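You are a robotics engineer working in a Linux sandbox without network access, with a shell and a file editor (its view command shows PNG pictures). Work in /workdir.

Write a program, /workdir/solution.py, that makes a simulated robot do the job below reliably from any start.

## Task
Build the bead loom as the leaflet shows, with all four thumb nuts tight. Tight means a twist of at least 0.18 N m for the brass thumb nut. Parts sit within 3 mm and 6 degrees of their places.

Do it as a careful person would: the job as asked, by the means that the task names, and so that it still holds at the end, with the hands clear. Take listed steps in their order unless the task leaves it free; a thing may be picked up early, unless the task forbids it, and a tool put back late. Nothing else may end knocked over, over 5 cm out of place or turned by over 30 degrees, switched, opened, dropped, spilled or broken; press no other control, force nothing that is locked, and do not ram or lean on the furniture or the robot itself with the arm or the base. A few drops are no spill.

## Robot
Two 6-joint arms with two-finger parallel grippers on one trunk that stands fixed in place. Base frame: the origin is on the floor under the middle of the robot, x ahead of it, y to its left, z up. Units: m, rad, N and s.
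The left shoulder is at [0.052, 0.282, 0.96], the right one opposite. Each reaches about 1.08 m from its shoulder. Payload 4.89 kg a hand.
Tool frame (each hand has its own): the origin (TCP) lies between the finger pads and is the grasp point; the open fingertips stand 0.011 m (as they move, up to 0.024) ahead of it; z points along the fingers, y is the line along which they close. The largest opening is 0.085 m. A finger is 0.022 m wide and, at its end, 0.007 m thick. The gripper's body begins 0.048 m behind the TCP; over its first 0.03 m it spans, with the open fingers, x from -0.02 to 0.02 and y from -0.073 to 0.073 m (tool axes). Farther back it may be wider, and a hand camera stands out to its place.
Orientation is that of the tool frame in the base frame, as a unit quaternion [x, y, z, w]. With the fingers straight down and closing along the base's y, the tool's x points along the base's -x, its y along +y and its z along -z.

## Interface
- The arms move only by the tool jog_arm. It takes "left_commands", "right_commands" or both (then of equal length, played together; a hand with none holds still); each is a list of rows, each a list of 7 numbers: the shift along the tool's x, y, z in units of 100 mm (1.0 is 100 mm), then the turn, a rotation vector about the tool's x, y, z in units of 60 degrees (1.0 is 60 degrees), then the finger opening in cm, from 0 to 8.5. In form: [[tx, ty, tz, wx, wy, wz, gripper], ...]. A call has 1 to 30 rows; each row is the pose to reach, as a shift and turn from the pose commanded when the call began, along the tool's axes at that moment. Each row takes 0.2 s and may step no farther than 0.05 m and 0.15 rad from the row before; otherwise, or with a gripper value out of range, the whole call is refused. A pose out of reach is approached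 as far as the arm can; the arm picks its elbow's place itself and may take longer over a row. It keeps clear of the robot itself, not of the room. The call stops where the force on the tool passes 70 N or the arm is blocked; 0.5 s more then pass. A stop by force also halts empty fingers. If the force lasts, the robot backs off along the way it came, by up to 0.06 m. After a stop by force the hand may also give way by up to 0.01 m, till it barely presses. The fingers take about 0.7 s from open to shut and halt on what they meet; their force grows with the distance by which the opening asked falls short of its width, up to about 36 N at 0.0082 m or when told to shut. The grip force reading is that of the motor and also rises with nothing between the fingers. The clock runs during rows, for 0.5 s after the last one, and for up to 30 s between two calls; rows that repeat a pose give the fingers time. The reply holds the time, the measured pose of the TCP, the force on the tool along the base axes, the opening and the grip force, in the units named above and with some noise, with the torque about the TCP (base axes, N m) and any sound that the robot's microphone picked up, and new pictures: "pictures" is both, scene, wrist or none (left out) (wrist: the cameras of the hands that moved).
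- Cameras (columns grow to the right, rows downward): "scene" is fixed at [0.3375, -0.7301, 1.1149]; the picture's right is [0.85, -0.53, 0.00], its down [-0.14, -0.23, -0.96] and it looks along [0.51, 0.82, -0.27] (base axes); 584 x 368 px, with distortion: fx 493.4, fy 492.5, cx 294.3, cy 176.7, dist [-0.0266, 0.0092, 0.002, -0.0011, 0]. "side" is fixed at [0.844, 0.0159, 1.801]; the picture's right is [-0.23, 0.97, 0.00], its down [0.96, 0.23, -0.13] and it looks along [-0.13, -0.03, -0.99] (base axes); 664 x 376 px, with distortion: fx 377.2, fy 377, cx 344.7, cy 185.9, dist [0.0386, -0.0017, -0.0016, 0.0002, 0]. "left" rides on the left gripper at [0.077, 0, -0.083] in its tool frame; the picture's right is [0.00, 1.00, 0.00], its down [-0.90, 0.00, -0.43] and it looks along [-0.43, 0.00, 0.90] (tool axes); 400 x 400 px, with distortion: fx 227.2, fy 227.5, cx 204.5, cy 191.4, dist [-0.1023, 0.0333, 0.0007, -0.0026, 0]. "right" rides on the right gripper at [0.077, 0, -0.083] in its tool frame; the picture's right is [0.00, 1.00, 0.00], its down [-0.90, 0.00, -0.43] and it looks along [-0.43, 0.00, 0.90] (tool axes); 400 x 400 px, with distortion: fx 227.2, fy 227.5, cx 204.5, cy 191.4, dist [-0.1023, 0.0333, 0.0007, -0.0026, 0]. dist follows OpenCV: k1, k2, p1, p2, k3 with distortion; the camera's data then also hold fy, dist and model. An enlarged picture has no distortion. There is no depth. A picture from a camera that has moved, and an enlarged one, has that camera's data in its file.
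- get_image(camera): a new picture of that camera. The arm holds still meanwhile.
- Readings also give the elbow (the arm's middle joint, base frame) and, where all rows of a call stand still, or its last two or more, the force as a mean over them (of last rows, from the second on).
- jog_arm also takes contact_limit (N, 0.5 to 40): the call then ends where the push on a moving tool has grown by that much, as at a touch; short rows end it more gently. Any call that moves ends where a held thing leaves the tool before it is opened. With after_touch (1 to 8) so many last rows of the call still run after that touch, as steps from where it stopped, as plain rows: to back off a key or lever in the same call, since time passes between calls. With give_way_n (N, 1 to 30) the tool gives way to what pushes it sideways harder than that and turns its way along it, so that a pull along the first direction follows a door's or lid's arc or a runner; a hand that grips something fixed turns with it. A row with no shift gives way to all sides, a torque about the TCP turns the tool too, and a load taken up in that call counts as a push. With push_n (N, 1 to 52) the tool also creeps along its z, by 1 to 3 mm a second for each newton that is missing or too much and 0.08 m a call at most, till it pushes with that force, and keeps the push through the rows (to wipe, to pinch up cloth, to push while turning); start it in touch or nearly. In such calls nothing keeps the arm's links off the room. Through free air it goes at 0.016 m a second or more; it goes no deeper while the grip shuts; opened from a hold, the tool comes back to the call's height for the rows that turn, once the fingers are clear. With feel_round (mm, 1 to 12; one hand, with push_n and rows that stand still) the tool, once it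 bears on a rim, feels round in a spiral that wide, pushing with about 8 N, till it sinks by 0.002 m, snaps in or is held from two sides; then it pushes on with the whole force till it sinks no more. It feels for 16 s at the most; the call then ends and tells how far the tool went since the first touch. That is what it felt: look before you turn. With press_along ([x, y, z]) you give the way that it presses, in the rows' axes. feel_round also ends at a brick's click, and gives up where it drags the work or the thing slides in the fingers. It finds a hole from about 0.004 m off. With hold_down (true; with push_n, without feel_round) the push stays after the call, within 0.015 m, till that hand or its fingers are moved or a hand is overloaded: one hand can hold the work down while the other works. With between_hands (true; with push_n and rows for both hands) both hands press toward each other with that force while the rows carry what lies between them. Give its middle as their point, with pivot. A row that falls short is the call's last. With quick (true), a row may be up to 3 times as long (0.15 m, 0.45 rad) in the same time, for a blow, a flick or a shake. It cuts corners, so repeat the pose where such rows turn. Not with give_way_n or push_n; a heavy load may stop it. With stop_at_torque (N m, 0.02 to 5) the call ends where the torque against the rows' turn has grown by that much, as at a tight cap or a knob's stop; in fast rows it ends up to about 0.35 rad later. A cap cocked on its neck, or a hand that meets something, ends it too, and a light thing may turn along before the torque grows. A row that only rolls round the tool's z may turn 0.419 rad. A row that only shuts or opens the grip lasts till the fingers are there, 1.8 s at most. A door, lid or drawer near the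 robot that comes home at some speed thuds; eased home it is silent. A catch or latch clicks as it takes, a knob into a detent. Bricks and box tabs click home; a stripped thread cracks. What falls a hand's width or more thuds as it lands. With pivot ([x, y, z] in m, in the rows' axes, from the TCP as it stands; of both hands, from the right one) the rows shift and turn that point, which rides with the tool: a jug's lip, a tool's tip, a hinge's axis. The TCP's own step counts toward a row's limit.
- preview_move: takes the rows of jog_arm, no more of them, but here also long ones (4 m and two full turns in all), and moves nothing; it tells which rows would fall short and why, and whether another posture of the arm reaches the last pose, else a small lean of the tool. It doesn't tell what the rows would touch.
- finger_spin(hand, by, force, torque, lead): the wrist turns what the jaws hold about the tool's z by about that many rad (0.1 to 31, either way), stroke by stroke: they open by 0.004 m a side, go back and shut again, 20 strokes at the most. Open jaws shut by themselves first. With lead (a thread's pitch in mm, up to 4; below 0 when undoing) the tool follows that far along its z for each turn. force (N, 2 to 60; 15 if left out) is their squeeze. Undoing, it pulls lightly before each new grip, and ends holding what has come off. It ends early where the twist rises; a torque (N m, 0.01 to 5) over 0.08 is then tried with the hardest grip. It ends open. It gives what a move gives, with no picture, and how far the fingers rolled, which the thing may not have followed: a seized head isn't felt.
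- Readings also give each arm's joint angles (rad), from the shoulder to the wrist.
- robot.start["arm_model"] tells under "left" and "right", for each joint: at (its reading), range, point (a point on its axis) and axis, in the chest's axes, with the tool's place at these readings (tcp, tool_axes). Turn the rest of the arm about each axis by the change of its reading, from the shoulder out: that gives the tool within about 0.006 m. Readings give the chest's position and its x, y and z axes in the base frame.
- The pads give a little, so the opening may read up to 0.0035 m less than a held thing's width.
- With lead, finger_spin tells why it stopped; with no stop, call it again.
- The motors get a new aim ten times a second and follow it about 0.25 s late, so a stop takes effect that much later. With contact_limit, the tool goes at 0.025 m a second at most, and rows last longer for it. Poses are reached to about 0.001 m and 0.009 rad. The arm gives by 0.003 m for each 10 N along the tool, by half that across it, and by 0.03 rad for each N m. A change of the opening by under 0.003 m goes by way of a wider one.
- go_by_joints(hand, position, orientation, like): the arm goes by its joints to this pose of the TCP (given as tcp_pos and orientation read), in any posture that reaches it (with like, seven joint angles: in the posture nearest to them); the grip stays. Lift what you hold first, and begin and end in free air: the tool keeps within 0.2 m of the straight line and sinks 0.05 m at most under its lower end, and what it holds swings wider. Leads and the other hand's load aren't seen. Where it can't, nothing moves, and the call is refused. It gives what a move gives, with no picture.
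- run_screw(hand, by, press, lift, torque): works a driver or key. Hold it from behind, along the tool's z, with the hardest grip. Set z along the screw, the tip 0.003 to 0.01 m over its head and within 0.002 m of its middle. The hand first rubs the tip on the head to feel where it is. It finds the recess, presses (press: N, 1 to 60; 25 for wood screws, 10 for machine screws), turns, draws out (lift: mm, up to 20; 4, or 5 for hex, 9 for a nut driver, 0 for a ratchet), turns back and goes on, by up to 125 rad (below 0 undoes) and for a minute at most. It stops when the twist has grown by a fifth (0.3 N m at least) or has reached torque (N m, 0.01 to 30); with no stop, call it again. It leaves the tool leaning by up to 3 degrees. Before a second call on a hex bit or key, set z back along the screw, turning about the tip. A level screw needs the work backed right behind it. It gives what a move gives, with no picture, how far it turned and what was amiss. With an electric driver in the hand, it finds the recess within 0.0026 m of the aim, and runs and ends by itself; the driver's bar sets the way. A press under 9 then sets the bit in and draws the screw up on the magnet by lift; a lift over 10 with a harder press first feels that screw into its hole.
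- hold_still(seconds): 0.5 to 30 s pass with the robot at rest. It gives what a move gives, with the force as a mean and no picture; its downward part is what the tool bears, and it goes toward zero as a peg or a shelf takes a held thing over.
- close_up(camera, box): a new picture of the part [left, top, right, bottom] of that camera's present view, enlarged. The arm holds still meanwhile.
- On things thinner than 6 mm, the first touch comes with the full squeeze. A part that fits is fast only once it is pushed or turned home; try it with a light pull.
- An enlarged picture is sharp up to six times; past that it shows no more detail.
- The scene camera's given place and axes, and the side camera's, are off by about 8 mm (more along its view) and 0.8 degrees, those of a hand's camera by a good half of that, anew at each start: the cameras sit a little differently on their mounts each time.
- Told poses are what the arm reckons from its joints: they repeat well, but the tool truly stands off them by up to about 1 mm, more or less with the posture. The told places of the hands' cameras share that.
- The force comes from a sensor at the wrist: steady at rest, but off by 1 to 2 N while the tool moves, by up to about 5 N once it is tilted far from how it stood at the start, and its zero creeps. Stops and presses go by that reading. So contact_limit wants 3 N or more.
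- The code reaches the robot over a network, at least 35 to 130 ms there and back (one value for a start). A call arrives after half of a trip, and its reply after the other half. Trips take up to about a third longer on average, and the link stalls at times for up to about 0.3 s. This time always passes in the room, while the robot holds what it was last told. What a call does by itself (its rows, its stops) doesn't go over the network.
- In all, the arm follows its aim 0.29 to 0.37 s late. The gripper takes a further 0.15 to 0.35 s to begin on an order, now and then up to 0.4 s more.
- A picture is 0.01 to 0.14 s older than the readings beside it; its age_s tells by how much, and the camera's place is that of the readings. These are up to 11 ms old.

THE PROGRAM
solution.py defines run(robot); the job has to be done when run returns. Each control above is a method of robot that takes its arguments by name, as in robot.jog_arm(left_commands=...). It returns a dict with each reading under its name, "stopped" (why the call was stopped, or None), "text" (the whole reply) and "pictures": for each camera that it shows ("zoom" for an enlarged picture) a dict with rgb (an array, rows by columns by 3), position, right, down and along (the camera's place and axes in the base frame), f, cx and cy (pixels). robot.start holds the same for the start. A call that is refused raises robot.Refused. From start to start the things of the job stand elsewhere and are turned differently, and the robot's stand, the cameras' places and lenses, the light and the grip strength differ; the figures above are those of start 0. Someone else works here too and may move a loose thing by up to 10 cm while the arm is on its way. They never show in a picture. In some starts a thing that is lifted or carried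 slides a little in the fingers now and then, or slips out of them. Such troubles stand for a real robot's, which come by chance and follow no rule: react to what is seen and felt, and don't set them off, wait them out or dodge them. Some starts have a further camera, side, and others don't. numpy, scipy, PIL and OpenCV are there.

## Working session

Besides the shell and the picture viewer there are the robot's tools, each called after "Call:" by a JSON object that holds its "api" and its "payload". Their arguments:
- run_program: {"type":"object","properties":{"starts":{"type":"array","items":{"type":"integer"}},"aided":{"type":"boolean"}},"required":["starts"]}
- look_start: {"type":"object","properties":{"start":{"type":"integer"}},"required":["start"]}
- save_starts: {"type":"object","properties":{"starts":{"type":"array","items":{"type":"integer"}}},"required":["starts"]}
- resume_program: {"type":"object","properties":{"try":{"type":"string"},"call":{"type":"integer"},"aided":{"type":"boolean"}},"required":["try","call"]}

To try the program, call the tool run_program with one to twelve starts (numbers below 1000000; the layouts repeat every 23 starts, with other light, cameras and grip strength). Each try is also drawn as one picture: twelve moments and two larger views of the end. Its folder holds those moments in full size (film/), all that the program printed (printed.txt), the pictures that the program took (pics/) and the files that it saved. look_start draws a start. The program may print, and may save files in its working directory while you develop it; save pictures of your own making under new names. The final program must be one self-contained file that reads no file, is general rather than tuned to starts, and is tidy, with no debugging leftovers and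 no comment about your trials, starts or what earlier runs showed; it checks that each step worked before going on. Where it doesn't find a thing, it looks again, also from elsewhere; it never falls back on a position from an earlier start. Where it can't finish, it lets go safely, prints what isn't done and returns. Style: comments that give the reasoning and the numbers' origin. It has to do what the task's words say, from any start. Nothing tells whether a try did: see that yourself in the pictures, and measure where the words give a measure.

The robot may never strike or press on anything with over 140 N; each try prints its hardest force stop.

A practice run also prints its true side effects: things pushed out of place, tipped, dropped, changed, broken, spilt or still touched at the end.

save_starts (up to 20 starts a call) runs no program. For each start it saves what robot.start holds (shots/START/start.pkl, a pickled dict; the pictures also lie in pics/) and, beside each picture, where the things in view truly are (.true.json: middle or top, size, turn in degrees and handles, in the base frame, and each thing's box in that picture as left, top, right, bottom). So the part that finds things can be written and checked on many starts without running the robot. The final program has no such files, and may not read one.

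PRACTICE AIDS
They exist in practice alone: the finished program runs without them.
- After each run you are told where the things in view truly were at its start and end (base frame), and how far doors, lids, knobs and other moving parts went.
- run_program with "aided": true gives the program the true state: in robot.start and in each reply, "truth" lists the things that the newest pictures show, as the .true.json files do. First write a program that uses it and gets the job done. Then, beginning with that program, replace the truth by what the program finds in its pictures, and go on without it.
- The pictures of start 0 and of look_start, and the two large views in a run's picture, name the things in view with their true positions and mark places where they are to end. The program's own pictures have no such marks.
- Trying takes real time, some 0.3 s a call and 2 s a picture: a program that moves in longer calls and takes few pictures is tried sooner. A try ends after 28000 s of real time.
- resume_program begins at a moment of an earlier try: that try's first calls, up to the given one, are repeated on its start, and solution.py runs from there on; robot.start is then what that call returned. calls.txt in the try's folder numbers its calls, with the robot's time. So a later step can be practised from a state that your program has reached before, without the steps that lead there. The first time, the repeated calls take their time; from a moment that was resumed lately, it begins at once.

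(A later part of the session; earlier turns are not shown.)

```bash
cd /workdir; ls -la . src dev; wc -l src/*.py; cat src/a_geometry.py
```

```text
.:
total 64
drwxr-xr-x  9 agent agent  4096 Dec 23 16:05 .
drwxr-xr-x 22 root  root   4096 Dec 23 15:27 ..
drwxr-xr-x  2 agent agent  4096 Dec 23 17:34 __pycache__
drwxr-xr-x  2 agent agent  4096 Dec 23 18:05 dev
drwxr-xr-x  2 agent agent  4096 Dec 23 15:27 pics
drwxr-xr-x 21 agent agent  4096 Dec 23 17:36 runs
drwxr-xr-x 22 agent agent  4096 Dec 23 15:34 shots
-rw-r--r--  1 agent agent 28236 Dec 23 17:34 solution.py
drwxr-xr-x  2 agent agent  4096 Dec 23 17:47 src
drwxr-xr-x  3 agent agent  4096 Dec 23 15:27 start0

dev:
total 16368
drwxr-xr-x 2 agent agent    4096 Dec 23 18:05 .
drwxr-xr-x 9 agent agent    4096 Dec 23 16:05 ..
-rwxr-xr-x 1 agent agent     185 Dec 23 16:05 build.sh
-rw-r--r-- 1 agent agent  652712 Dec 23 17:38 colours.pkl
-rw-r--r-- 1 agent agent    3798 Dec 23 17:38 colours.py
-rw-r--r-- 1 agent agent    3256 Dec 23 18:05 common.py
-rw-r--r-- 1 agent agent     516 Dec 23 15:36 layouts.py
-rw-r--r-- 1 agent agent   26736 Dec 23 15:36 layouts.txt
-rw-r--r-- 1 agent agent     967 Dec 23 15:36 layouts2.py
-rw-r--r-- 1 agent agent    2441 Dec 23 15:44 lib0.py
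-rw-r--r-- 1 agent agent    3157 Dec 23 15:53 lib1.py
-rw-r--r-- 1 agent agent     696 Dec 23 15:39 mosaic.py
-rw-r--r-- 1 agent agent 4184476 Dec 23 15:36 scenes.png
-rw-r--r-- 1 agent agent 4147745 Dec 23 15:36 sides.png
-rw-r--r-- 1 agent agent    1031 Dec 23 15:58 t1.py
-rw-r--r-- 1 agent agent     215 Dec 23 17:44 t10.py
-rw-r--r-- 1 agent agent     904 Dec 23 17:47 t11.py
-rw-r--r-- 1 agent agent     377 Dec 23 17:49 t12.py
-rw-r--r-- 1 agent agent     744 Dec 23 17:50 t13.py
-rw-r--r-- 1 agent agent     855 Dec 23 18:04 t14.py
-rw-r--r-- 1 agent agent     493 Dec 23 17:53 t15.py
-rw-r--r-- 1 agent agent     302 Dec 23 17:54 t16.py
-rw-r--r-- 1 agent agent    3360 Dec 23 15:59 t2.py
-rw-r--r-- 1 agent agent    1650 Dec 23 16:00 t3.py
-rw-r--r-- 1 agent agent    5940 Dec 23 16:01 t4.py
-rw-r--r-- 1 agent agent     594 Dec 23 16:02 t5.py
-rw-r--r-- 1 agent agent     698 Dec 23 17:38 t6.py
-rw-r--r-- 1 agent agent     450 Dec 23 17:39 t7.py
-rw-r--r-- 1 agent agent    1441 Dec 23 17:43 t8.py
-rw-r--r-- 1 agent agent     994 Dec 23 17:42 t9.py
-rw-r--r-- 1 agent agent 4550825 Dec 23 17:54 v.png
-rw-r--r-- 1 agent agent 3042923 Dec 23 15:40 v2.png
-rw-r--r-- 1 agent agent    6368 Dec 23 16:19 x_proto.py
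-rw-r--r-- 1 agent agent    6343 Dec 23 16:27 x_proto2.py
-rw-r--r-- 1 agent agent    8464 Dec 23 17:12 x_proto3.py
-rw-r--r-- 1 agent agent    1309 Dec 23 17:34 x_survey.py

src:
total 60
drwxr-xr-x 2 agent agent  4096 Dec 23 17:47 .
drwxr-xr-x 9 agent agent  4096 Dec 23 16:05 ..
-rw-r--r-- 1 agent agent  7431 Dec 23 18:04 a_geometry.py
-rw-r--r-- 1 agent agent  8404 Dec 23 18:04 b_parts.py
-rw-r--r-- 1 agent agent 11427 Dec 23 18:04 c_vision.py
-rw-r--r-- 1 agent agent 10982 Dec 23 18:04 d_search.py
-rw-r--r-- 1 agent agent  6616 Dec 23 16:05 f_arm.py
  184 src/a_geometry.py
  188 src/b_parts.py
  220 src/c_vision.py
  197 src/d_search.py
  130 src/f_arm.py
  919 total
import itertools
from collections import namedtuple
from functools import cached_property, lru_cache

import cv2
import numpy as np
from scipy.spatial.transform import Rotation

MM = 1e-3
X, Y, Z = np.eye(3)


# ---------------------------------------------------------------- rigid poses
def turn(vector):
    return Rotation.from_rotvec(vector).as_matrix()


def turn_vector(matrix):
    return Rotation.from_matrix(matrix[:3, :3]).as_rotvec()


def pose(position=(0, 0, 0), axes=np.eye(3)):
    result = np.eye(4)
    result[:3, :3], result[:3, 3] = axes, position
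    return result


def shift(x=0.0, y=0.0, z=0.0):
    return pose((x, y, z))


def at_height(frame, z):
    return shift(z=z - frame[2, 3]) @ frame


def spin(axis, angle):
    return pose(axes=turn(np.asarray(axis) * angle))


def inverse(frame):
    return pose(-frame[:3, :3].T @ frame[:3, 3], frame[:3, :3].T)


def apply(frame, points):
    return np.asarray(points) @ frame[:3, :3].T + frame[:3, 3]


def unit(vector):
    return vector / np.maximum(np.linalg.norm(vector, axis=-1, keepdims=True), 1e-12)


def angle_between(a, b):
    return float(np.arccos(np.clip(unit(a) @ unit(b), -1, 1)))


def heading(vector):
    return float(np.arctan2(vector[1], vector[0]))


def turn_between(a, b):
    """The shortest turn that takes direction a to direction b."""
    return turn(unit(np.cross(a, b)) * angle_between(a, b))


def gap(frame, other):
    """Distance and angle between two poses."""
    step = inverse(frame) @ other
    return np.linalg.norm(step[:3, 3]), np.linalg.norm(turn_vector(step))


def box_distance(points, boxes):
    """Distance of each point from the nearest of some (low, high) boxes; below 0 inside."""
    outside = np.maximum(boxes[:, 0] - points[:, None], points[:, None] - boxes[:, 1])
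    distance = np.linalg.norm(np.maximum(outside, 0), axis=2) + np.minimum(outside.max(axis=2), 0)
    return distance.min(axis=1)


def sight_blocked(points, eye, boxes):
    """Whether the line from each point to the eye passes through one of the boxes."""
    way = eye - points
    way = np.where(np.abs(way) < 1e-9, 1e-9, way)[:, None]
    a, b = (boxes[:, 0] - points[:, None]) / way, (boxes[:, 1] - points[:, None]) / way
    enter, leave = np.minimum(a, b).max(axis=2), np.maximum(a, b).min(axis=2)
    return ((np.maximum(enter, 0) < leave) & (enter < 1)).any(axis=1)


# ---------------------------------------------------------------- part models
class Shape:
    """A part as solid boxes (for sight and clearance) and as edges (for fitting to pictures).

    It is described in mm, x along its length and z up, and kept in m.
    """

    def __init__(self, name, material, spacing):
        self.name, self.material, self.spacing = name, material, spacing
        self.solids, self.cores, self.rows, self.rods = [], [], [], []

    def steps(self, length, least=2):
        count = max(least, int(round(length / self.spacing)))
        return (np.arange(count) + 0.5) / count

    def edge(self, a, b, normal, other_normal):
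        a, b = np.array(a, float), np.array(b, float)
        for t in self.steps(np.linalg.norm(b - a)):
            self.rows.append([(a + t * (b - a)) * MM, unit(b - a), normal, other_normal])

    def circle(self, centre, axis, radius, hole=False):
        first = unit(np.cross(axis, Y))
        second = np.cross(axis, first)
        for angle in 2 * np.pi * self.steps(2 * np.pi * radius, least=12):
            out = np.cos(angle) * first + np.sin(angle) * second
            self.rows.append([(centre + radius * out) * MM, np.cross(axis, out), axis, axis if hole else out])

    def solid(self, low, high):
        self.solids.append(np.array([low, high]) * MM)
        self.cores.append((np.array([low, high]) + [[0.8], [-0.8]]) * MM)

    def outline(self, low, high, bottom=True):
        for along, first, second in ((0, 1, 2), (1, 0, 2), (2, 0, 1)):
            for i, j in itertools.product((0, 1), repeat=2):
                if second == 2 and j == 0 and not bottom:
                    continue
                a, b = np.array(low, float), np.array(high, float)
                a[first] = b[first] = (low, high)[i][first]
                a[second] = b[second] = (low, high)[j][second]
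                self.edge(a, b, (2 * i - 1) * np.eye(3)[first], (2 * j - 1) * np.eye(3)[second])

    def block(self, low, high, bottom=True):
        self.solid(low, high)
        self.outline(low, high, bottom)

    def rod(self, centre, axis, radius, length):
        centre, half = np.array(centre, float), axis * length / 2
        across = (1 - np.abs(axis)) * radius
        self.solids.append(np.array([centre - half - across, centre + half + across]) * MM)
        self.cores.append(np.array([centre - 0.97 * half - 0.7 * across, centre + 0.97 * half + 0.7 * across]) * MM)
        for t in self.steps(length):
            self.rods.append([(centre + (2 * t - 1) * half) * MM, axis, radius * MM * np.ones(3)])

    def add(self, other, frame, edges=True):
        """Take in another shape, placed with its axes along ours."""
        self.solids += list(np.sort(apply(frame, other.solids), axis=1))
        self.cores += list(np.sort(apply(frame, other.cores), axis=1))
        if edges:
            self.rows += [[apply(frame, row[0]), *row[1:] @ frame[:3, :3].T] for row in other.rows]
            self.rods += [[apply(frame, centre), frame[:3, :3] @ axis, radius] for centre, axis, radius in other.rods]

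    def finish(self):
        self.solids, self.cores = np.array(self.solids), np.array(self.cores)
        self.rows, self.rods = np.array(self.rows, float), np.array(self.rods, float).reshape(-1, 3, 3)
        self.low, self.high = self.solids[:, 0].min(axis=0), self.solids[:, 1].max(axis=0)
        return self

    @cached_property
    def skin(self):
        """Points on the surface, at most 6 mm apart."""
        faces = []
        for low, high in self.solids:
            ticks = [np.linspace(a, b, int(np.ceil((b - a) / (6 * MM))) + 1) for a, b in zip(low, high)]
            grid = np.stack(np.meshgrid(*ticks), axis=-1).reshape(-1, 3)
            faces.append(grid[((grid == low) | (grid == high)).any(axis=1)])
        return np.concatenate(faces)

    def edges_from(self, eye):
        """Points, tangents and outward normals of the edges that face an eye, in the part's frame.

        The normal is zero for an edge that is not on the outline.
        """
        points, tangents, first, second = self.rows.transpose(1, 0, 2)
        sight = unit(eye - points)
        a, b = (first * sight).sum(axis=1), (second * sight).sum(axis=1)
        rim = (np.minimum(a, b) < 0.03)[:, None]
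        outward = unit(np.cross(tangents, sight)) * rim
        outward *= np.sign((outward * (first + second)).sum(axis=1))[:, None]
        found = [np.stack([points, tangents, outward])[:, np.maximum(a, b) > 0.08]]
        if len(self.rods):
            centres, axes, radii = self.rods.transpose(1, 0, 2)
            sight = eye - centres
            sight -= axes * (sight * axes).sum(axis=1, keepdims=True)
            sine = np.minimum(radii / np.linalg.norm(sight, axis=1, keepdims=True), 1)
            for sign in (1, -1):
                out = unit(sight) * sine + sign * np.cross(axes, unit(sight)) * np.sqrt(1 - sine ** 2)
                found.append(np.stack([centres + radii * out, axes, out])[:, sine[:, 0] < 0.5])
        return np.concatenate(found, axis=1)
```

```bash
cd /workdir; cat src/b_parts.py
```

```text
# All sizes are in mm, measured in enlarged pictures of the kit and in the leaflet's plan view.
STUDS = [(x, y) for y in (-40, 40) for x in (-50, 50)]
PLATE, STUD_TOP, SIDE_HEIGHT, RAIL_HEIGHT, NUT_HEIGHT = 15.8, 83.2, 50, 9, 14
ROLLER_NOTCH, COIL_NOTCH = (112, 30), (80, 10)  # distance from the middle, depth
PIN_RADIUS = 4


def make_board():
    shape = Shape("board", "felt", 12)
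    shape.solid((-165, -360, -10), (165, 360, 0))
    for sign in (-1, 1):  # the felt's border within the wooden frame
        shape.edge((157 * sign, -351.7, 0), (157 * sign, 351.7, 0), Z, Z)
        shape.edge((-157, 351.7 * sign, 0), (157, 351.7 * sign, 0), Z, Z)
    return shape.finish()


def make_racks():
    """What is fixed on the board: battens for the rails, pegs for the sides and cradles for the bars."""
    shape = Shape("racks", "wood", 6)
    for sign in (-1, 1):
        shape.solid((90 * sign - 4, -261, 0), (90 * sign + 4, -169, 7.5))
        for y in (190, 245):
            shape.solid((50 * sign - 3, y - 3, 0), (50 * sign + 3, y + 3, 7))
        for x, y in itertools.product((-60, 75), (-306, 309)):
            shape.solid((x + 40 * sign - 4, y - 10, 0), (x + 40 * sign + 4, y + 10, 17))
    return shape.finish()


def make_slab(name, low, high):
    shape = Shape(name, "table", 6)
    shape.solid(low, high)
    return shape.finish()


def make_base():
    shape = Shape("base", "wood", 6)
    shape.block((-139.2, -56.4, 3), (139.2, 56.4, PLATE))  # to the middle of its rounded edges
    for sign in (-1, 1):
        shape.block((60 * sign - 3.4, -25.6, PLATE), (60 * sign + 3.4, 25.6, PLATE + 7), bottom=False)
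    for x, y in STUDS:
        shape.rod((x, y, (PLATE + STUD_TOP - 1.5) / 2), Z, 2.9, STUD_TOP - 1.5 - PLATE)
        shape.circle(np.array([x, y, STUD_TOP]), Z, 1.8, hole=True)
    return shape.finish()


def make_dish():
    shape = Shape("dish", "teal", 5)
    shape.outline((-55, -28, -9), (55, 28, 9))
    shape.solid((-55, -28, -9), (55, 28, -6))
    for sign in (-1, 1):
        shape.solid((-55, 26.75 * sign - 1.25, -9), (55, 26.75 * sign + 1.25, 9))
        shape.solid((53.75 * sign - 1.25, -28, -9), (53.75 * sign + 1.25, 28, 9))
        shape.edge((-52.5, 25.5 * sign, 9), (52.5, 25.5 * sign, 9), Z, Z)
        shape.edge((52.5 * sign, -25.5, 9), (52.5 * sign, 25.5, 9), Z, Z)
    return shape.finish()


def make_side():
    shape = Shape("side", "dark", 5)
    top = SIDE_HEIGHT / 2
    half = [(0, top)]
    for middle, depth in (COIL_NOTCH, ROLLER_NOTCH):
        half += [(middle - 6.2, top), (middle - 5, top - 1.2), (middle - 5, top - depth),
                 (middle + 5, top - depth), (middle + 5, top - 1.2), (middle + 6.2, top)]
    half += [(130, top), (130, -top)]
    profile = np.array([(-x, z) for x, z in half[:0:-1]] + half[1:], float)
    corners = np.insert(profile, 1, 0, axis=1)
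    ways = unit(np.roll(corners, -1, axis=0) - corners)
    normals = np.cross(ways, Y)
    for i, corner in enumerate(corners):
        following = corners[(i + 1) % len(corners)]
        if np.linalg.norm(following - corner) > 4:
            for sign in (-1, 1):
                shape.edge(corner + 8 * sign * Y, following + 8 * sign * Y, normals[i], sign * Y)
        if ways[i] @ normals[i - 1] < 0:
            shape.edge(corner - 8 * Y, corner + 8 * Y, normals[i - 1], normals[i])
    for sign in (-1, 1):
        for a, b, depth in ((0, 75, 0), (75, 85, COIL_NOTCH[1]), (85, 107, 0), (107, 117, ROLLER_NOTCH[1]),
                            (117, 130, 0)):
            shape.solid((min(a * sign, b * sign), -8, -top), (max(a * sign, b * sign), 8, top - depth))
        for face in (-1, 1):
            shape.circle(np.array([50 * sign, 0, face * top]), face * Z, 3.5, hole=True)
    return shape.finish()


def make_rail():
    shape = Shape("rail", "wood", 5)
    shape.block((-130, -8, -RAIL_HEIGHT / 2), (130, 8, RAIL_HEIGHT / 2))
    for sign, face in itertools.product((-1, 1), repeat=2):
        shape.circle(np.array([50 * sign, 0, face * RAIL_HEIGHT / 2]), face * Z, 3.5, hole=True)
    return shape.finish()


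def make_bar(name, material, radius):
    shape = Shape(name, material, 3)
    shape.rod((0, 0, 0), X, radius, 60)
    for sign in (-1, 1):
        shape.rod((40 * sign, 0, 0), X, PIN_RADIUS, 20)
        shape.circle(30.0 * sign * X, sign * X, radius)
        shape.circle(50.0 * sign * X, sign * X, PIN_RADIUS)
    return shape.finish()


def make_nut():
    shape = Shape("nut", "brass", 3)
    shape.rod((0, 0, 0), Z, 12.8, NUT_HEIGHT)
    for face in (-1, 1):
        shape.circle(face * NUT_HEIGHT / 2 * Z, face * Z, 12.6)
        shape.circle(face * NUT_HEIGHT / 2 * Z, face * Z, 3.4, hole=True)
    return shape.finish()


BOARD, BASE, DISH, SIDE, RAIL, NUT = make_board(), make_base(), make_dish(), make_side(), make_rail(), make_nut()
ROLLER, COIL = make_bar("roller", "wood", 11), make_bar("coil bar", "steel", 6.5)
RACKS = make_racks()
TABLE = make_slab("table", (-300, -700, -60), (500, 700, -10))
LEAFLET = make_slab("leaflet", (0, -300, 0), (60, 300, 400))


# Where a part belongs on the base, and how far above that it can first touch the loom on its way in.
Place = namedtuple("Place", "shape frame entry")


def make_places():
    """The places in the leaflet's order: dish, sides, rollers, coil bars, cap rails, nuts."""
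    top, across = PLATE + SIDE_HEIGHT, spin(Z, np.pi / 2)

    def place(shape, x, y, z, entry):
        return Place(shape, shift(x * MM, y * MM, z * MM) @ (across if shape in (ROLLER, COIL) else np.eye(4)), entry * MM)

    places = [place(DISH, 0, 0, PLATE + 9, 7)]
    places += [place(SIDE, 0, y, PLATE + SIDE_HEIGHT / 2, STUD_TOP - PLATE) for y in (-40, 40)]
    for shape, (x, depth) in ((ROLLER, ROLLER_NOTCH), (COIL, COIL_NOTCH)):
        entry = depth - PIN_RADIUS + shape.high[2] / MM
        places += [place(shape, x * sign, 0, top - depth + PIN_RADIUS, entry) for sign in (-1, 1)]
    places += [place(RAIL, 0, y, top + RAIL_HEIGHT / 2, STUD_TOP - top) for y in (-40, 40)]
    top += RAIL_HEIGHT
    return places + [place(NUT, x, y, top + NUT_HEIGHT / 2, STUD_TOP - top) for x, y in STUDS]


PLACES = make_places()


@lru_cache(maxsize=None)
def make_loom(filled):
    """The base with the parts in these places. The dish and the bars have play, so they lend it no edges."""
    loom = Shape("loom", "wood", 6)
    loom.add(BASE, np.eye(4))
    for shape, frame, _ in (PLACES[index] for index in filled):
        loom.add(shape, frame, edges=shape not in (DISH, ROLLER, COIL))
    return loom.finish()


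def fingertip(opening):
    """How far the fingertips stand ahead of the TCP: they swing on 57 mm links, 11 to 24 mm."""
    return 11 * MM + 53 * MM * (np.sqrt(1 - (opening / (114.3 * MM) - 0.087) ** 2) - 0.755)


def make_pads(opening):
    """The light grey flanks of the two finger pads, which the hand camera always has before it."""
    shape = Shape("pads", "black", 2)
    gap, tip = opening / 2 / MM, fingertip(opening) / MM
    for sign in (-1, 1):
        inner, outer = sign * (gap + 1.4), sign * (gap + 6.6)
        shape.edge((11, inner, tip - 37), (11, inner, tip - 3), X, -sign * Y)
        shape.edge((11, outer, tip - 37), (11, outer, tip - 14), X, sign * Y)
        shape.edge((11, inner + sign, tip - 37.5), (11, outer - sign, tip - 37.5), X, -Z)
        shape.solid((-11, min(inner, outer), tip - 37.5), (10, max(inner, outer), tip))
    return shape.finish()


@lru_cache(maxsize=None)
def make_hand(millimetres):
    """The gripper at this opening, with its camera, as boxes that enclose it in the tool frame."""
    shape = Shape("hand", "black", 6)
    gap, tip = millimetres / 2, fingertip(millimetres * MM) / MM
    shape.solid((-38, -45, -150), (38, 45, -70))
    shape.solid((-20, -73, -110), (20, 73, -56))
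    shape.solids.append(np.array([(55, -25, -112), (100, 25, -70)]) * MM)  # the camera hides nothing from itself
    for x, inner, outer, back, front in ((11, gap, gap + 7, tip - 38, tip),  # pad
                                         (9, gap, gap + 14, tip - 38, tip - 10),  # its backing
                                         (14, gap + 2, gap + 22, tip - 70, tip - 36),  # finger
                                         (20, gap + 8, min(gap + 45, 73), -70, tip - 54)):  # knuckle
        shape.solid((-x, inner, back), (x, outer, front))
        shape.solid((-x, -outer, back), (x, -inner, front))
    return shape.finish()
```

```bash
cd /workdir; cat src/c_vision.py
```

```text
# ---------------------------------------------------------------- pictures
# Mean and spread of each material's colour, measured against the felt in the same picture, which
# cancels exposure and colour cast: redness ln(R/G), yellowness -ln(B/G) - 1.3 redness, ln brightness.
MATERIALS = {
    "felt": ((0.0, 0.0, -0.1), (0.06, 0.05, 0.4)),
    "teal": ((-0.5, 0.9, 0.0), (0.25, 0.35, 0.5)),
    "brass": ((0.36, 0.52, 0.3), (0.09, 0.14, 0.55)),
    "dark": ((0.35, -0.1, -0.35), (0.1, 0.055, 0.55)),
    "wood": ((0.36, 0.06, 0.5), (0.035, 0.03, 0.27)),
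    "table": ((0.295, 0.105, 0.4), (0.025, 0.03, 0.4)),
    "steel": ((0.16, 0.02, 0.4), (0.04, 0.04, 0.35)),
    "black": ((0.17, 0.03, -1.2), (0.07, 0.07, 0.4)),
}


class Thing:
    """A shape at a pose; `support` is the share of its visible edges that the last fit found in the pictures."""

    def __init__(self, shape, frame, support=0.0):
        self.shape, self.frame, self.support = shape, frame, support

    @property
    def position(self):
        return self.frame[:3, 3]

    def distance(self, points):
        return box_distance(apply(inverse(self.frame), points), self.shape.solids)

    def room(self, obstacles, enough=0.02):
        """The least distance to any of the obstacles, up to `enough`; below 0 where they overlap."""
        least = enough
        for other in obstacles:
            points = apply(inverse(other.frame) @ self.frame, self.shape.skin)
            near = ((points > other.shape.low - least) & (points < other.shape.high + least)).all(axis=1)
            if near.any():
                least = min(least, box_distance(points[near], other.shape.solids).min())
            if least < 0:
                break
        return least


class Camera:
    """What is learnt of a camera: the correction of its told pose, and the colour that felt has in it."""

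    def __init__(self):
        self.frame, self.felt = np.eye(4), None

    def learn_felt(self, views):
        blueness = np.concatenate([view.blueness for view in views])
        colours = np.concatenate([view.colours for view in views])
        self.felt = np.median(colours[blueness > np.percentile(blueness, 95) - 0.12], axis=0)


class View:
    def __init__(self, picture, camera=None, hands=()):
        self.rgb = np.ascontiguousarray(picture["rgb"])
        self.image = self.rgb.astype(np.float32)
        axes = np.column_stack([picture[k] for k in ("right", "down", "along")])
        self.told = pose(picture["position"], Rotation.from_matrix(axes).as_matrix())
        self.focal = np.array([picture["f"], picture.get("fy", picture["f"])], float)
        self.centre = np.array([picture["cx"], picture["cy"]], float)
        self.dist = np.array(picture.get("dist", np.zeros(5)), float)
        self.size = np.array(self.rgb.shape[1::-1])
        self.camera, self.hands = camera or Camera(), list(hands)

    @property
    def frame(self):
        return self.told @ self.camera.frame

    @property
    def eye(self):
        return self.frame[:3, 3]

    @cached_property
    def colours(self):
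        red, green, blue = np.log(cv2.GaussianBlur(self.image, (0, 0), 0.8) + 4).transpose(2, 0, 1)
        return np.stack([red - green, green - blue - 1.3 * (red - green), (red + green + blue) / 3], axis=-1)

    @cached_property
    def blueness(self):
        """About 0.5 higher on felt than on wood, and 0.2 higher than on grey, teal or the arms' light blue."""
        return -self.colours[..., 0] - self.colours[..., 1]

    @cached_property
    def materials(self):
        """For each material, how likely each pixel is to show it."""
        colours = self.colours - self.camera.felt
        felt = np.abs(colours[..., :2]).sum(axis=2) < 0.1
        if felt.mean() > 0.01:
            colours[..., 2] -= np.median(colours[felt, 2])
        odds = {name: np.exp(-0.5 * (((colours - np.float32(mean)) / np.float32(spread)) ** 2).sum(axis=2))
                / np.float32(np.prod(spread) ** 0.5) for name, (mean, spread) in MATERIALS.items()}
        total = sum(odds.values()) + 0.02
        return {name: value / total for name, value in odds.items()}

    def project(self, points):
        local = apply(inverse(self.frame), points)
        depth = np.maximum(local[..., 2], 1e-3)
        x, y = np.clip(local[..., 0] / depth, -3, 3), np.clip(local[..., 1] / depth, -3, 3)
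        k1, k2, p1, p2, k3 = self.dist
        r2 = x * x + y * y
        radial = 1 + r2 * (k1 + r2 * (k2 + r2 * k3))
        bent = np.stack([x * radial + 2 * p1 * x * y + p2 * (r2 + 2 * x * x),
                         y * radial + p1 * (r2 + 2 * y * y) + 2 * p2 * x * y], axis=-1)
        return bent * self.focal + self.centre

    def sample(self, image, pixels):
        return cv2.remap(image, pixels.astype(np.float32), None, cv2.INTER_LINEAR)

    def shows(self, points, things):
        """Whether points lie in the picture and are hidden by none of the things."""
        pixels = self.project(points)
        seen = ((pixels > 3) & (pixels < self.size - 4)).all(axis=1)
        for thing in things:
            if seen.any():
                back = inverse(thing.frame)
                seen[seen] = ~sight_blocked(apply(back, points[seen]), apply(back, self.eye), thing.shape.cores)
        return seen

    def uncovered(self, things):
        """A picture that is 0 on the hands and on these things and 1 elsewhere."""
        mask = np.ones(self.rgb.shape[:2], np.float32)
        for thing in (*self.hands, *things):
            for box in thing.shape.solids:
                corners = apply(thing.frame, list(itertools.product(*box.T)))
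                if apply(inverse(self.frame), corners)[:, 2].min() > 0:
                    cv2.fillConvexPoly(mask, cv2.convexHull(np.int32(np.round(self.project(corners)))), 0)
        return mask


def find_edges(view, thing, blockers, reach):
    """Search across each visible model edge, `reach` pixels to both sides, for an edge in the picture.

    Returns the model points, the edge normals in the picture, the pixels found and their strength.
    """
    points, tangents, _ = thing.shape.edges_from(apply(inverse(thing.frame), view.eye))
    world = apply(thing.frame, points)
    seen = view.shows(world, blockers)
    if seen.sum() < 3:
        return None
    points, world = points[seen], world[seen]
    pixels = view.project(world)
    along = unit(view.project(world + MM * tangents[seen] @ thing.frame[:3, :3].T) - pixels)
    across = along[:, ::-1] * [-1, 1]
    offsets = np.arange(-np.ceil(reach) - 1.5, np.ceil(reach) + 1.6, 0.5)
    line = pixels[:, None] + offsets[:, None] * across[:, None]
    profile = np.mean([view.sample(view.image, line + t * along[:, None]) for t in (-1.2, 0, 1.2)], axis=0)
    light = (profile / 255) ** 1.8  # the lens blurs light, not the gamma-coded grey values
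    step = light[:, 3:] - light[:, :-3]
    offsets = (offsets[3:] + offsets[:-3]) / 2
    # Shadows and wood grain change the brightness alone, so a change of hue counts for more.
    ratio = np.log(profile[:, 3:] + 12) - np.log(profile[:, :-3] + 12)
    shade = ratio.mean(axis=2, keepdims=True)
    strength = np.sqrt(shade[..., 0] ** 2 + 4 * ((ratio - shade) ** 2).sum(axis=2))
    size = np.linalg.norm(step, axis=2)
    peak = (size[:, 1:-1] >= size[:, :-2]) & (size[:, 1:-1] > size[:, 2:])
    score = peak * np.sqrt(strength[:, 1:-1]) * np.exp(-0.5 * (offsets[1:-1] / (0.8 * reach)) ** 2)
    rows, best = np.arange(len(points)), score.argmax(axis=1) + 1
    left, middle, right = (size[rows, best + k] for k in (-1, 0, 1))
    offset = offsets[best] + 0.25 * np.clip((left - right) / np.minimum(left - 2 * middle + right, -1e-9), -1, 1)
    return points, across, pixels + offset[:, None] * across, strength[rows, best] * (score.max(axis=1) > 0)


def fit(things, views, freedom, reaches, others=(), pads=None):
    """Move things until their model edges lie on the pictures' edges (robust Gauss-Newton).

    `freedom` is the spread allowed about each starting pose: three shifts and three turns, along
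    the base axes or as a 6 x 6 matrix whose columns are the free motions. Given `pads`, a view
    and the finger pads in it, the correction of the views' camera is fitted too.
    """
    freedom = np.diag(freedom) if np.ndim(freedom) == 1 else freedom
    camera, count = views[0].camera, len(things) + 1
    basis = np.kron(np.eye(count), freedom)
    basis[-6:, -6:] = np.diag([5 * MM] * 3 + [0.01] * 3) * bool(pads)
    moved = np.zeros(6 * count)
    blockers = [*things, *(other for other in others if other not in things)]
    for reach in reaches:
        matches = [(i, thing, view, reach, find_edges(view, thing, view.hands + blockers, reach))
                   for i, thing in enumerate(things) for view in views]
        if pads:
            matches += 4 * [(-1, pads[1], pads[0], 2, find_edges(*pads, [], 2))]
        matches = [match for match in matches if match[-1] is not None]
        for _ in range(3):
            normal, gradient, tally = np.eye(6 * count), -moved.copy(), np.zeros((count, 2))
            for i, thing, view, scale, (points, across, found, strength) in matches:
                world = apply(thing.frame, points)
                probes = view.project(world + 1e-4 * np.array([0 * X, X, Y, Z])[:, None])
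                miss = ((found - probes[0]) * across).sum(axis=1)
                slope = ((probes[1:] - probes[0]) * across).sum(axis=2).T / 1e-4
                jacobian = np.zeros((len(points), count, 6))
                jacobian[:, i] = np.hstack([slope, np.cross(world - thing.position, slope)])
                local = slope @ view.frame[:3, :3]
                jacobian[:, -1] = -np.hstack([local, np.cross(apply(inverse(view.frame), world), local)])
                jacobian = jacobian.reshape(len(points), -1) @ basis
                clear = np.clip((strength - 0.04) / 0.3, 0, 1)
                weight = clear / (1 + (miss / (0.3 * scale)) ** 2) ** 2 / (0.5 * scale) ** 2
                normal += jacobian.T @ (jacobian * weight[:, None])
                gradient += jacobian.T @ (miss * weight)
                tally[i] += ((strength > 0.08) & (np.abs(miss) < 1)).sum(), len(miss)
            step = np.linalg.solve(normal, gradient)
            moved += step
            step = (basis @ step).reshape(-1, 6)
            for thing, (hits, total), change in zip(things, tally, step):
                thing.frame = pose(thing.position + change[:3], turn(change[3:]) @ thing.frame[:3, :3])
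                thing.support = hits / max(total, 20)
            camera.frame = camera.frame @ pose(step[-1, :3], turn(step[-1, 3:]))


def find_pads(view, pads):
    """Shift a hand camera's mount until the pads' flanks lie on two light stripes in its picture."""
    light = np.ascontiguousarray(view.colours[..., 2])
    points, _, _, outward = pads.shape.rows.transpose(1, 0, 2)
    pairs = apply(inverse(view.told) @ pads.frame, np.stack([points - 1.2 * MM * outward, points + MM * outward]))
    shifts = np.array(list(itertools.product(range(-14, 15), repeat=3))) * MM
    inside, outside = (view.sample(light, view.project(apply(view.frame, row - shifts[:, None]))) for row in pairs)
    # The flank is evenly lit and about half as light again as the black rubber and plastic beside it.
    score = np.clip(inside - outside, -0.1, 0.35).mean(axis=1) - 0.5 * inside.std(axis=1)
    view.camera.frame = pose(shifts[score.argmax()])
```

```bash
cd /workdir; cat src/d_search.py
```

```text
# ---------------------------------------------------------------- finding things
class Plan:
    """A plan view: a grid about the origin of a level frame, filled in from pictures."""

    def __init__(self, frame, half_size, cell):
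        self.frame, self.cell = frame, cell
        x, y = np.meshgrid(*(np.arange(-half, half + cell / 2, cell) for half in half_size))
        self.points = apply(frame, np.stack([x, y, 0 * x], axis=-1))

    def gather(self, views, pictures, masks, height):
        """The mean of what the pictures show this high above each cell."""
        total, count = 0, 0
        for view, picture, mask in zip(views, pictures, masks):
            pixels = view.project(self.points + np.multiply.outer(height, Z))
            total, count = total + view.sample(picture * mask, pixels), count + view.sample(mask, pixels)
        return total / np.maximum(count, 1)

    def rectangles(self, image, size, halo, count, allowed=1):
        """Scores and frames of the rectangles that best fill with the image and have none around them."""
        half = np.array(size) / 2
        ticks = np.arange(-(reach := int(np.hypot(*(half + halo)) / self.cell)), reach + 1) * self.cell
        offsets = np.stack([*np.meshgrid(ticks, ticks), np.zeros((len(ticks),) * 2)], axis=-1)
        yaws = np.linspace(0, np.pi, 4 * int(0.4 * half[0] / self.cell) if size[0] > size[1] else 1, False)
        scores = []
        for yaw in yaws:
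            outside = (np.abs(offsets @ turn(yaw * Z))[..., :2] - half).max(axis=2)
            inner, ring = np.clip(0.5 - outside / self.cell, 0, 1), (outside > self.cell / 2) & (outside < halo)
            kernel = np.float32(inner / inner.sum() - ring / ring.sum())
            scores.append(cv2.filter2D(image, -1, kernel, borderType=cv2.BORDER_REPLICATE))
        score, best = np.max(scores, axis=0) * allowed, np.argmax(scores, axis=0)
        found = []
        for _ in range(count):
            cell = np.unravel_index(score.argmax(), score.shape)
            frame = pose(self.points[cell], self.frame[:3, :3] @ turn(yaws[best[cell]] * Z))
            found.append((score[cell], frame))
            score[(np.abs(apply(inverse(frame), self.points)[..., :2]) < half + halo).all(axis=2)] = 0
        return found


def find_board(views, heights):
    """The board, with its x pointing away from the robot, from the patch of felt; None if there is none."""
    plan, masks = Plan(shift(x=0.6), (0.7, 1.1), 0.01), [view.uncovered([]) for view in views]
    felt = [np.clip((view.blueness - np.percentile(view.blueness, 20) - 0.3) / 0.15, 0, 1) for view in views]
    options = []
    for height in heights:
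        (score, frame), = plan.rectangles(plan.gather(views, felt, masks, height), (0.703, 0.314), 0.04, 1)
        options.append((score, shift(z=height) @ frame @ spin(Z, np.pi / 2)))
    score, frame = max(options, key=lambda option: option[0])
    board = Thing(BOARD, frame if frame[:2, 0] @ frame[:2, 3] > 0 else frame @ spin(Z, np.pi))
    board.support = score
    return board if score > 0.15 else None


# How a part can lie: its roll about its length, the outline and the height of its top, and the height of
# its origin (mm; for rails and bars between lying in the rack and lying on the felt).
STANCES = {
    BASE: [(0, (280, 114), PLATE, 0)],
    SIDE: [(0, (260, 16), 48, 25), (np.pi / 2, (260, 50), 16, 8)],
    DISH: [(0, (110, 56), 12, 9)],
    RAIL: [(0, (260, 16), 14, 9)],
    ROLLER: [(0, (92, 17), 17, 14)],
    COIL: [(0, (60, 13), 17, 14)],
    NUT: [(0, (23, 23), 11, 7)],
}
RACKED = {RAIL: 12 * MM, ROLLER: 16 * MM, COIL: 16 * MM}  # height of the middle when in the rack
FREE = np.array([8 * MM, 8 * MM, 8 * MM, 0.2, 0.2, 0.1])
LEVEL = FREE * [1, 1, 0, 0, 0, 1]
LEANS = {NUT: (0.35, 0.7, 1.05), DISH: (0.2,)}  # tilts to try for what may lean on the board's edge


def tidy_axes(shape, axes):
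    """Of the orientations that look alike, the one with z most nearly up and, for a nut, x level."""
    if shape in (ROLLER, COIL):
        across = unit(np.cross(Z, axes[:, 0]))
        return np.column_stack([axes[:, 0], across, np.cross(axes[:, 0], across)])
    if shape in (RAIL, NUT) and axes[2, 2] < 0:
        axes = axes @ turn(np.pi * X)
    if shape is NUT and axes[2, 2] < 0.9999:
        across = unit(np.cross(Z, axes[:, 2]))
        return np.column_stack([across, np.cross(axes[:, 2], across), axes[:, 2]])
    return axes


def levelled(axes):
    """The nearest orientation in which a part lies on one of its long faces."""
    return turn_between(max((*axes.T[1:], *-axes.T[1:]), key=lambda axis: axis[2]), Z) @ axes


def pixel_reaches(thing, views, millimetres):
    scale = np.median([view.focal[0] / np.linalg.norm(view.eye - thing.position) for view in views])
    return np.maximum(np.array(millimetres) * MM * scale, 1.5)


class Bench:
    """The board and what is fixed about it."""

    def __init__(self, frame):
        self.frame = frame
        self.board, self.racks, self.table = (Thing(shape, frame) for shape in (BOARD, RACKS, TABLE))
        self.leaflet = Thing(LEAFLET, frame @ shift(0.18, 0, TABLE.high[2]) @ spin(Y, np.radians(30)))
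        self.fixed = [self.board, self.racks, self.table, self.leaflet]

    def ground(self, points):
        """Height of what lies under points: the felt, or the table 10 mm lower."""
        inside = (np.abs(apply(inverse(self.frame), points)[..., :2]) < BOARD.high[:2]).all(axis=-1)
        return self.frame[2, 3] + np.where(inside, 0.0, TABLE.high[2])

    def rest(self, shape, frame):
        """The frame raised or lowered until the part stands on the felt, the table or its rack."""
        skin = apply(frame, shape.skin)
        lowest = skin[skin[:, 2] < skin[:, 2].min() + MM].mean(axis=0)
        frame = shift(z=self.ground(lowest) - skin[:, 2].min() + max(shape.low[2], 0)) @ frame
        if shape in RACKED and self.racks.distance(apply(frame, shape.skin)).min() < -MM:
            frame[2, 3] = self.frame[2, 3] + RACKED[shape]
        return frame

    def refine(self, thing, views, others, rough=False):
        """The best fit near a guess: resting level, unless a tilted or raised pose suits the pictures better."""
        shape = thing.shape
        probes = apply(thing.frame, np.outer((-0.7, 0, 0.7), shape.high[0] * X))
        views = [view for view in views if view.shows(probes, []).any()]
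        if not views:
            return Thing(shape, thing.frame)
        reaches = pixel_reaches(thing, views, (7, 4, 2, 1) if rough else (4, 2, 1, 0.6))

        def attempt(frame, freedom, passes=slice(None)):
            trial = Thing(shape, frame)
            fit([trial], views, freedom, reaches[passes], [self.board, *others])
            return Thing(shape, pose(trial.position, tidy_axes(shape, trial.frame[:3, :3])), trial.support)

        def rested(trial, freedom):
            """Slide it along the line of sight, which a single picture fixes least, to its resting height."""
            sight = unit(np.mean([unit(view.eye - trial.position) for view in views], axis=0))
            rise = self.rest(shape, trial.frame)[2, 3] - trial.position[2]
            return attempt(pose(sight * rise / sight[2]) @ trial.frame, freedom, slice(1, None))

        level = levelled(thing.frame[:3, :3]) if shape is not NUT else np.eye(3)
        best = flat = rested(attempt(self.rest(shape, pose(thing.position, level)), LEVEL, slice(2)), LEVEL)
        starts = [thing.frame]
        for angle, way in itertools.product(LEANS.get(shape, ()) if flat.support < 0.75 else (), (X, Y, -X, -Y)):
            axes = tidy_axes(shape, turn(angle * self.frame[:3, :3] @ way) @ flat.frame[:3, :3])
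            starts.append(self.rest(shape, pose(flat.position, axes)))
        for frame in starts:
            trial = attempt(frame, FREE)
            slope = np.linalg.norm(turn_vector(trial.frame[:3, :3] @ levelled(trial.frame[:3, :3]).T))
            raised = trial.position[2] - self.rest(shape, trial.frame)[2, 3]
            if slope > (0.17 if shape is NUT else 0.08) and raised < 6 * MM:
                trial = rested(trial, FREE * [1, 1, 0.03, 1, 1, 1])
            elif raised < 6 * MM:
                continue
            if trial.support > max(best.support, flat.support + 0.06):
                best = trial
        return best

    def search(self, shape, count, views, others):
        """Up to `count` parts of one shape, besides the other things, on the board or the table round it."""
        plan = Plan(self.frame, (0.3, 0.56), 3 * MM)
        x, y, _ = apply(inverse(self.frame), plan.points).transpose(2, 0, 1)
        # The table ends 45 mm before the board, and the leaflet stands 20 mm behind it.
        allowed = (x > -0.215) & ((x < 0.175) | (np.abs(y) > 0.3)) & (np.abs(y) < 0.54)
        border = np.abs(np.maximum(np.abs(x) - 0.161, np.abs(y) - 0.356)) < 6 * MM  # the board's wooden frame
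        pictures = [view.materials[shape.material] for view in views]
        masks = [view.uncovered(others) for view in views]
        floor, guesses = self.ground(plan.points) - self.frame[2, 3], []
        for roll, size, top, height in STANCES[shape]:
            image = plan.gather(views, pictures, masks, floor + top * MM) * ~(border & (shape.material == "wood"))
            for score, frame in plan.rectangles(image, np.array(size) * MM, 12 * MM, count + 2, allowed):
                frame[2, 3] = self.ground(frame[:3, 3]) + height * MM
                guesses += [(score, Thing(shape, frame @ spin(X, angle))) for angle in sorted({roll, -roll})]
        rated = []
        for score, guess in guesses:
            if score > 0.2:
                thing = self.refine(guess, views, others, rough=True)
                rated.append((thing.support * np.sqrt(score * stands_out(thing, views, others)), thing))
        found = []
        for rating, thing in sorted(rated, key=lambda pair: -pair[0]):
            skin = apply(thing.frame, shape.skin)
            if rating > 0.2 and all((other.distance(skin) < MM).mean() < 0.1 for other in others + found):
                found.append(thing)
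        return found[:count]


def stands_out(thing, views, others):
    """By how much the part's material is likelier just inside its outline than just outside."""
    values = [np.zeros((2, 5))]
    for view in views:
        points, _, outward = thing.shape.edges_from(apply(inverse(thing.frame), view.eye))
        world = apply(thing.frame, points)
        seen = outward.any(axis=1) & view.shows(world, [thing, *view.hands, *others])
        if seen.any():
            step = outward[seen] @ thing.frame[:3, :3].T
            pixels = view.project(np.stack([world[seen] - 3 * MM * step, world[seen] + 4 * MM * step]))
            materials = ("steel", "wood") if thing.shape is COIL else (thing.shape.material,)
            values.append(view.sample(sum(view.materials[name] for name in materials), pixels))
    return max(0.0, np.hstack(values).mean(axis=1) @ (1, -0.5))
```

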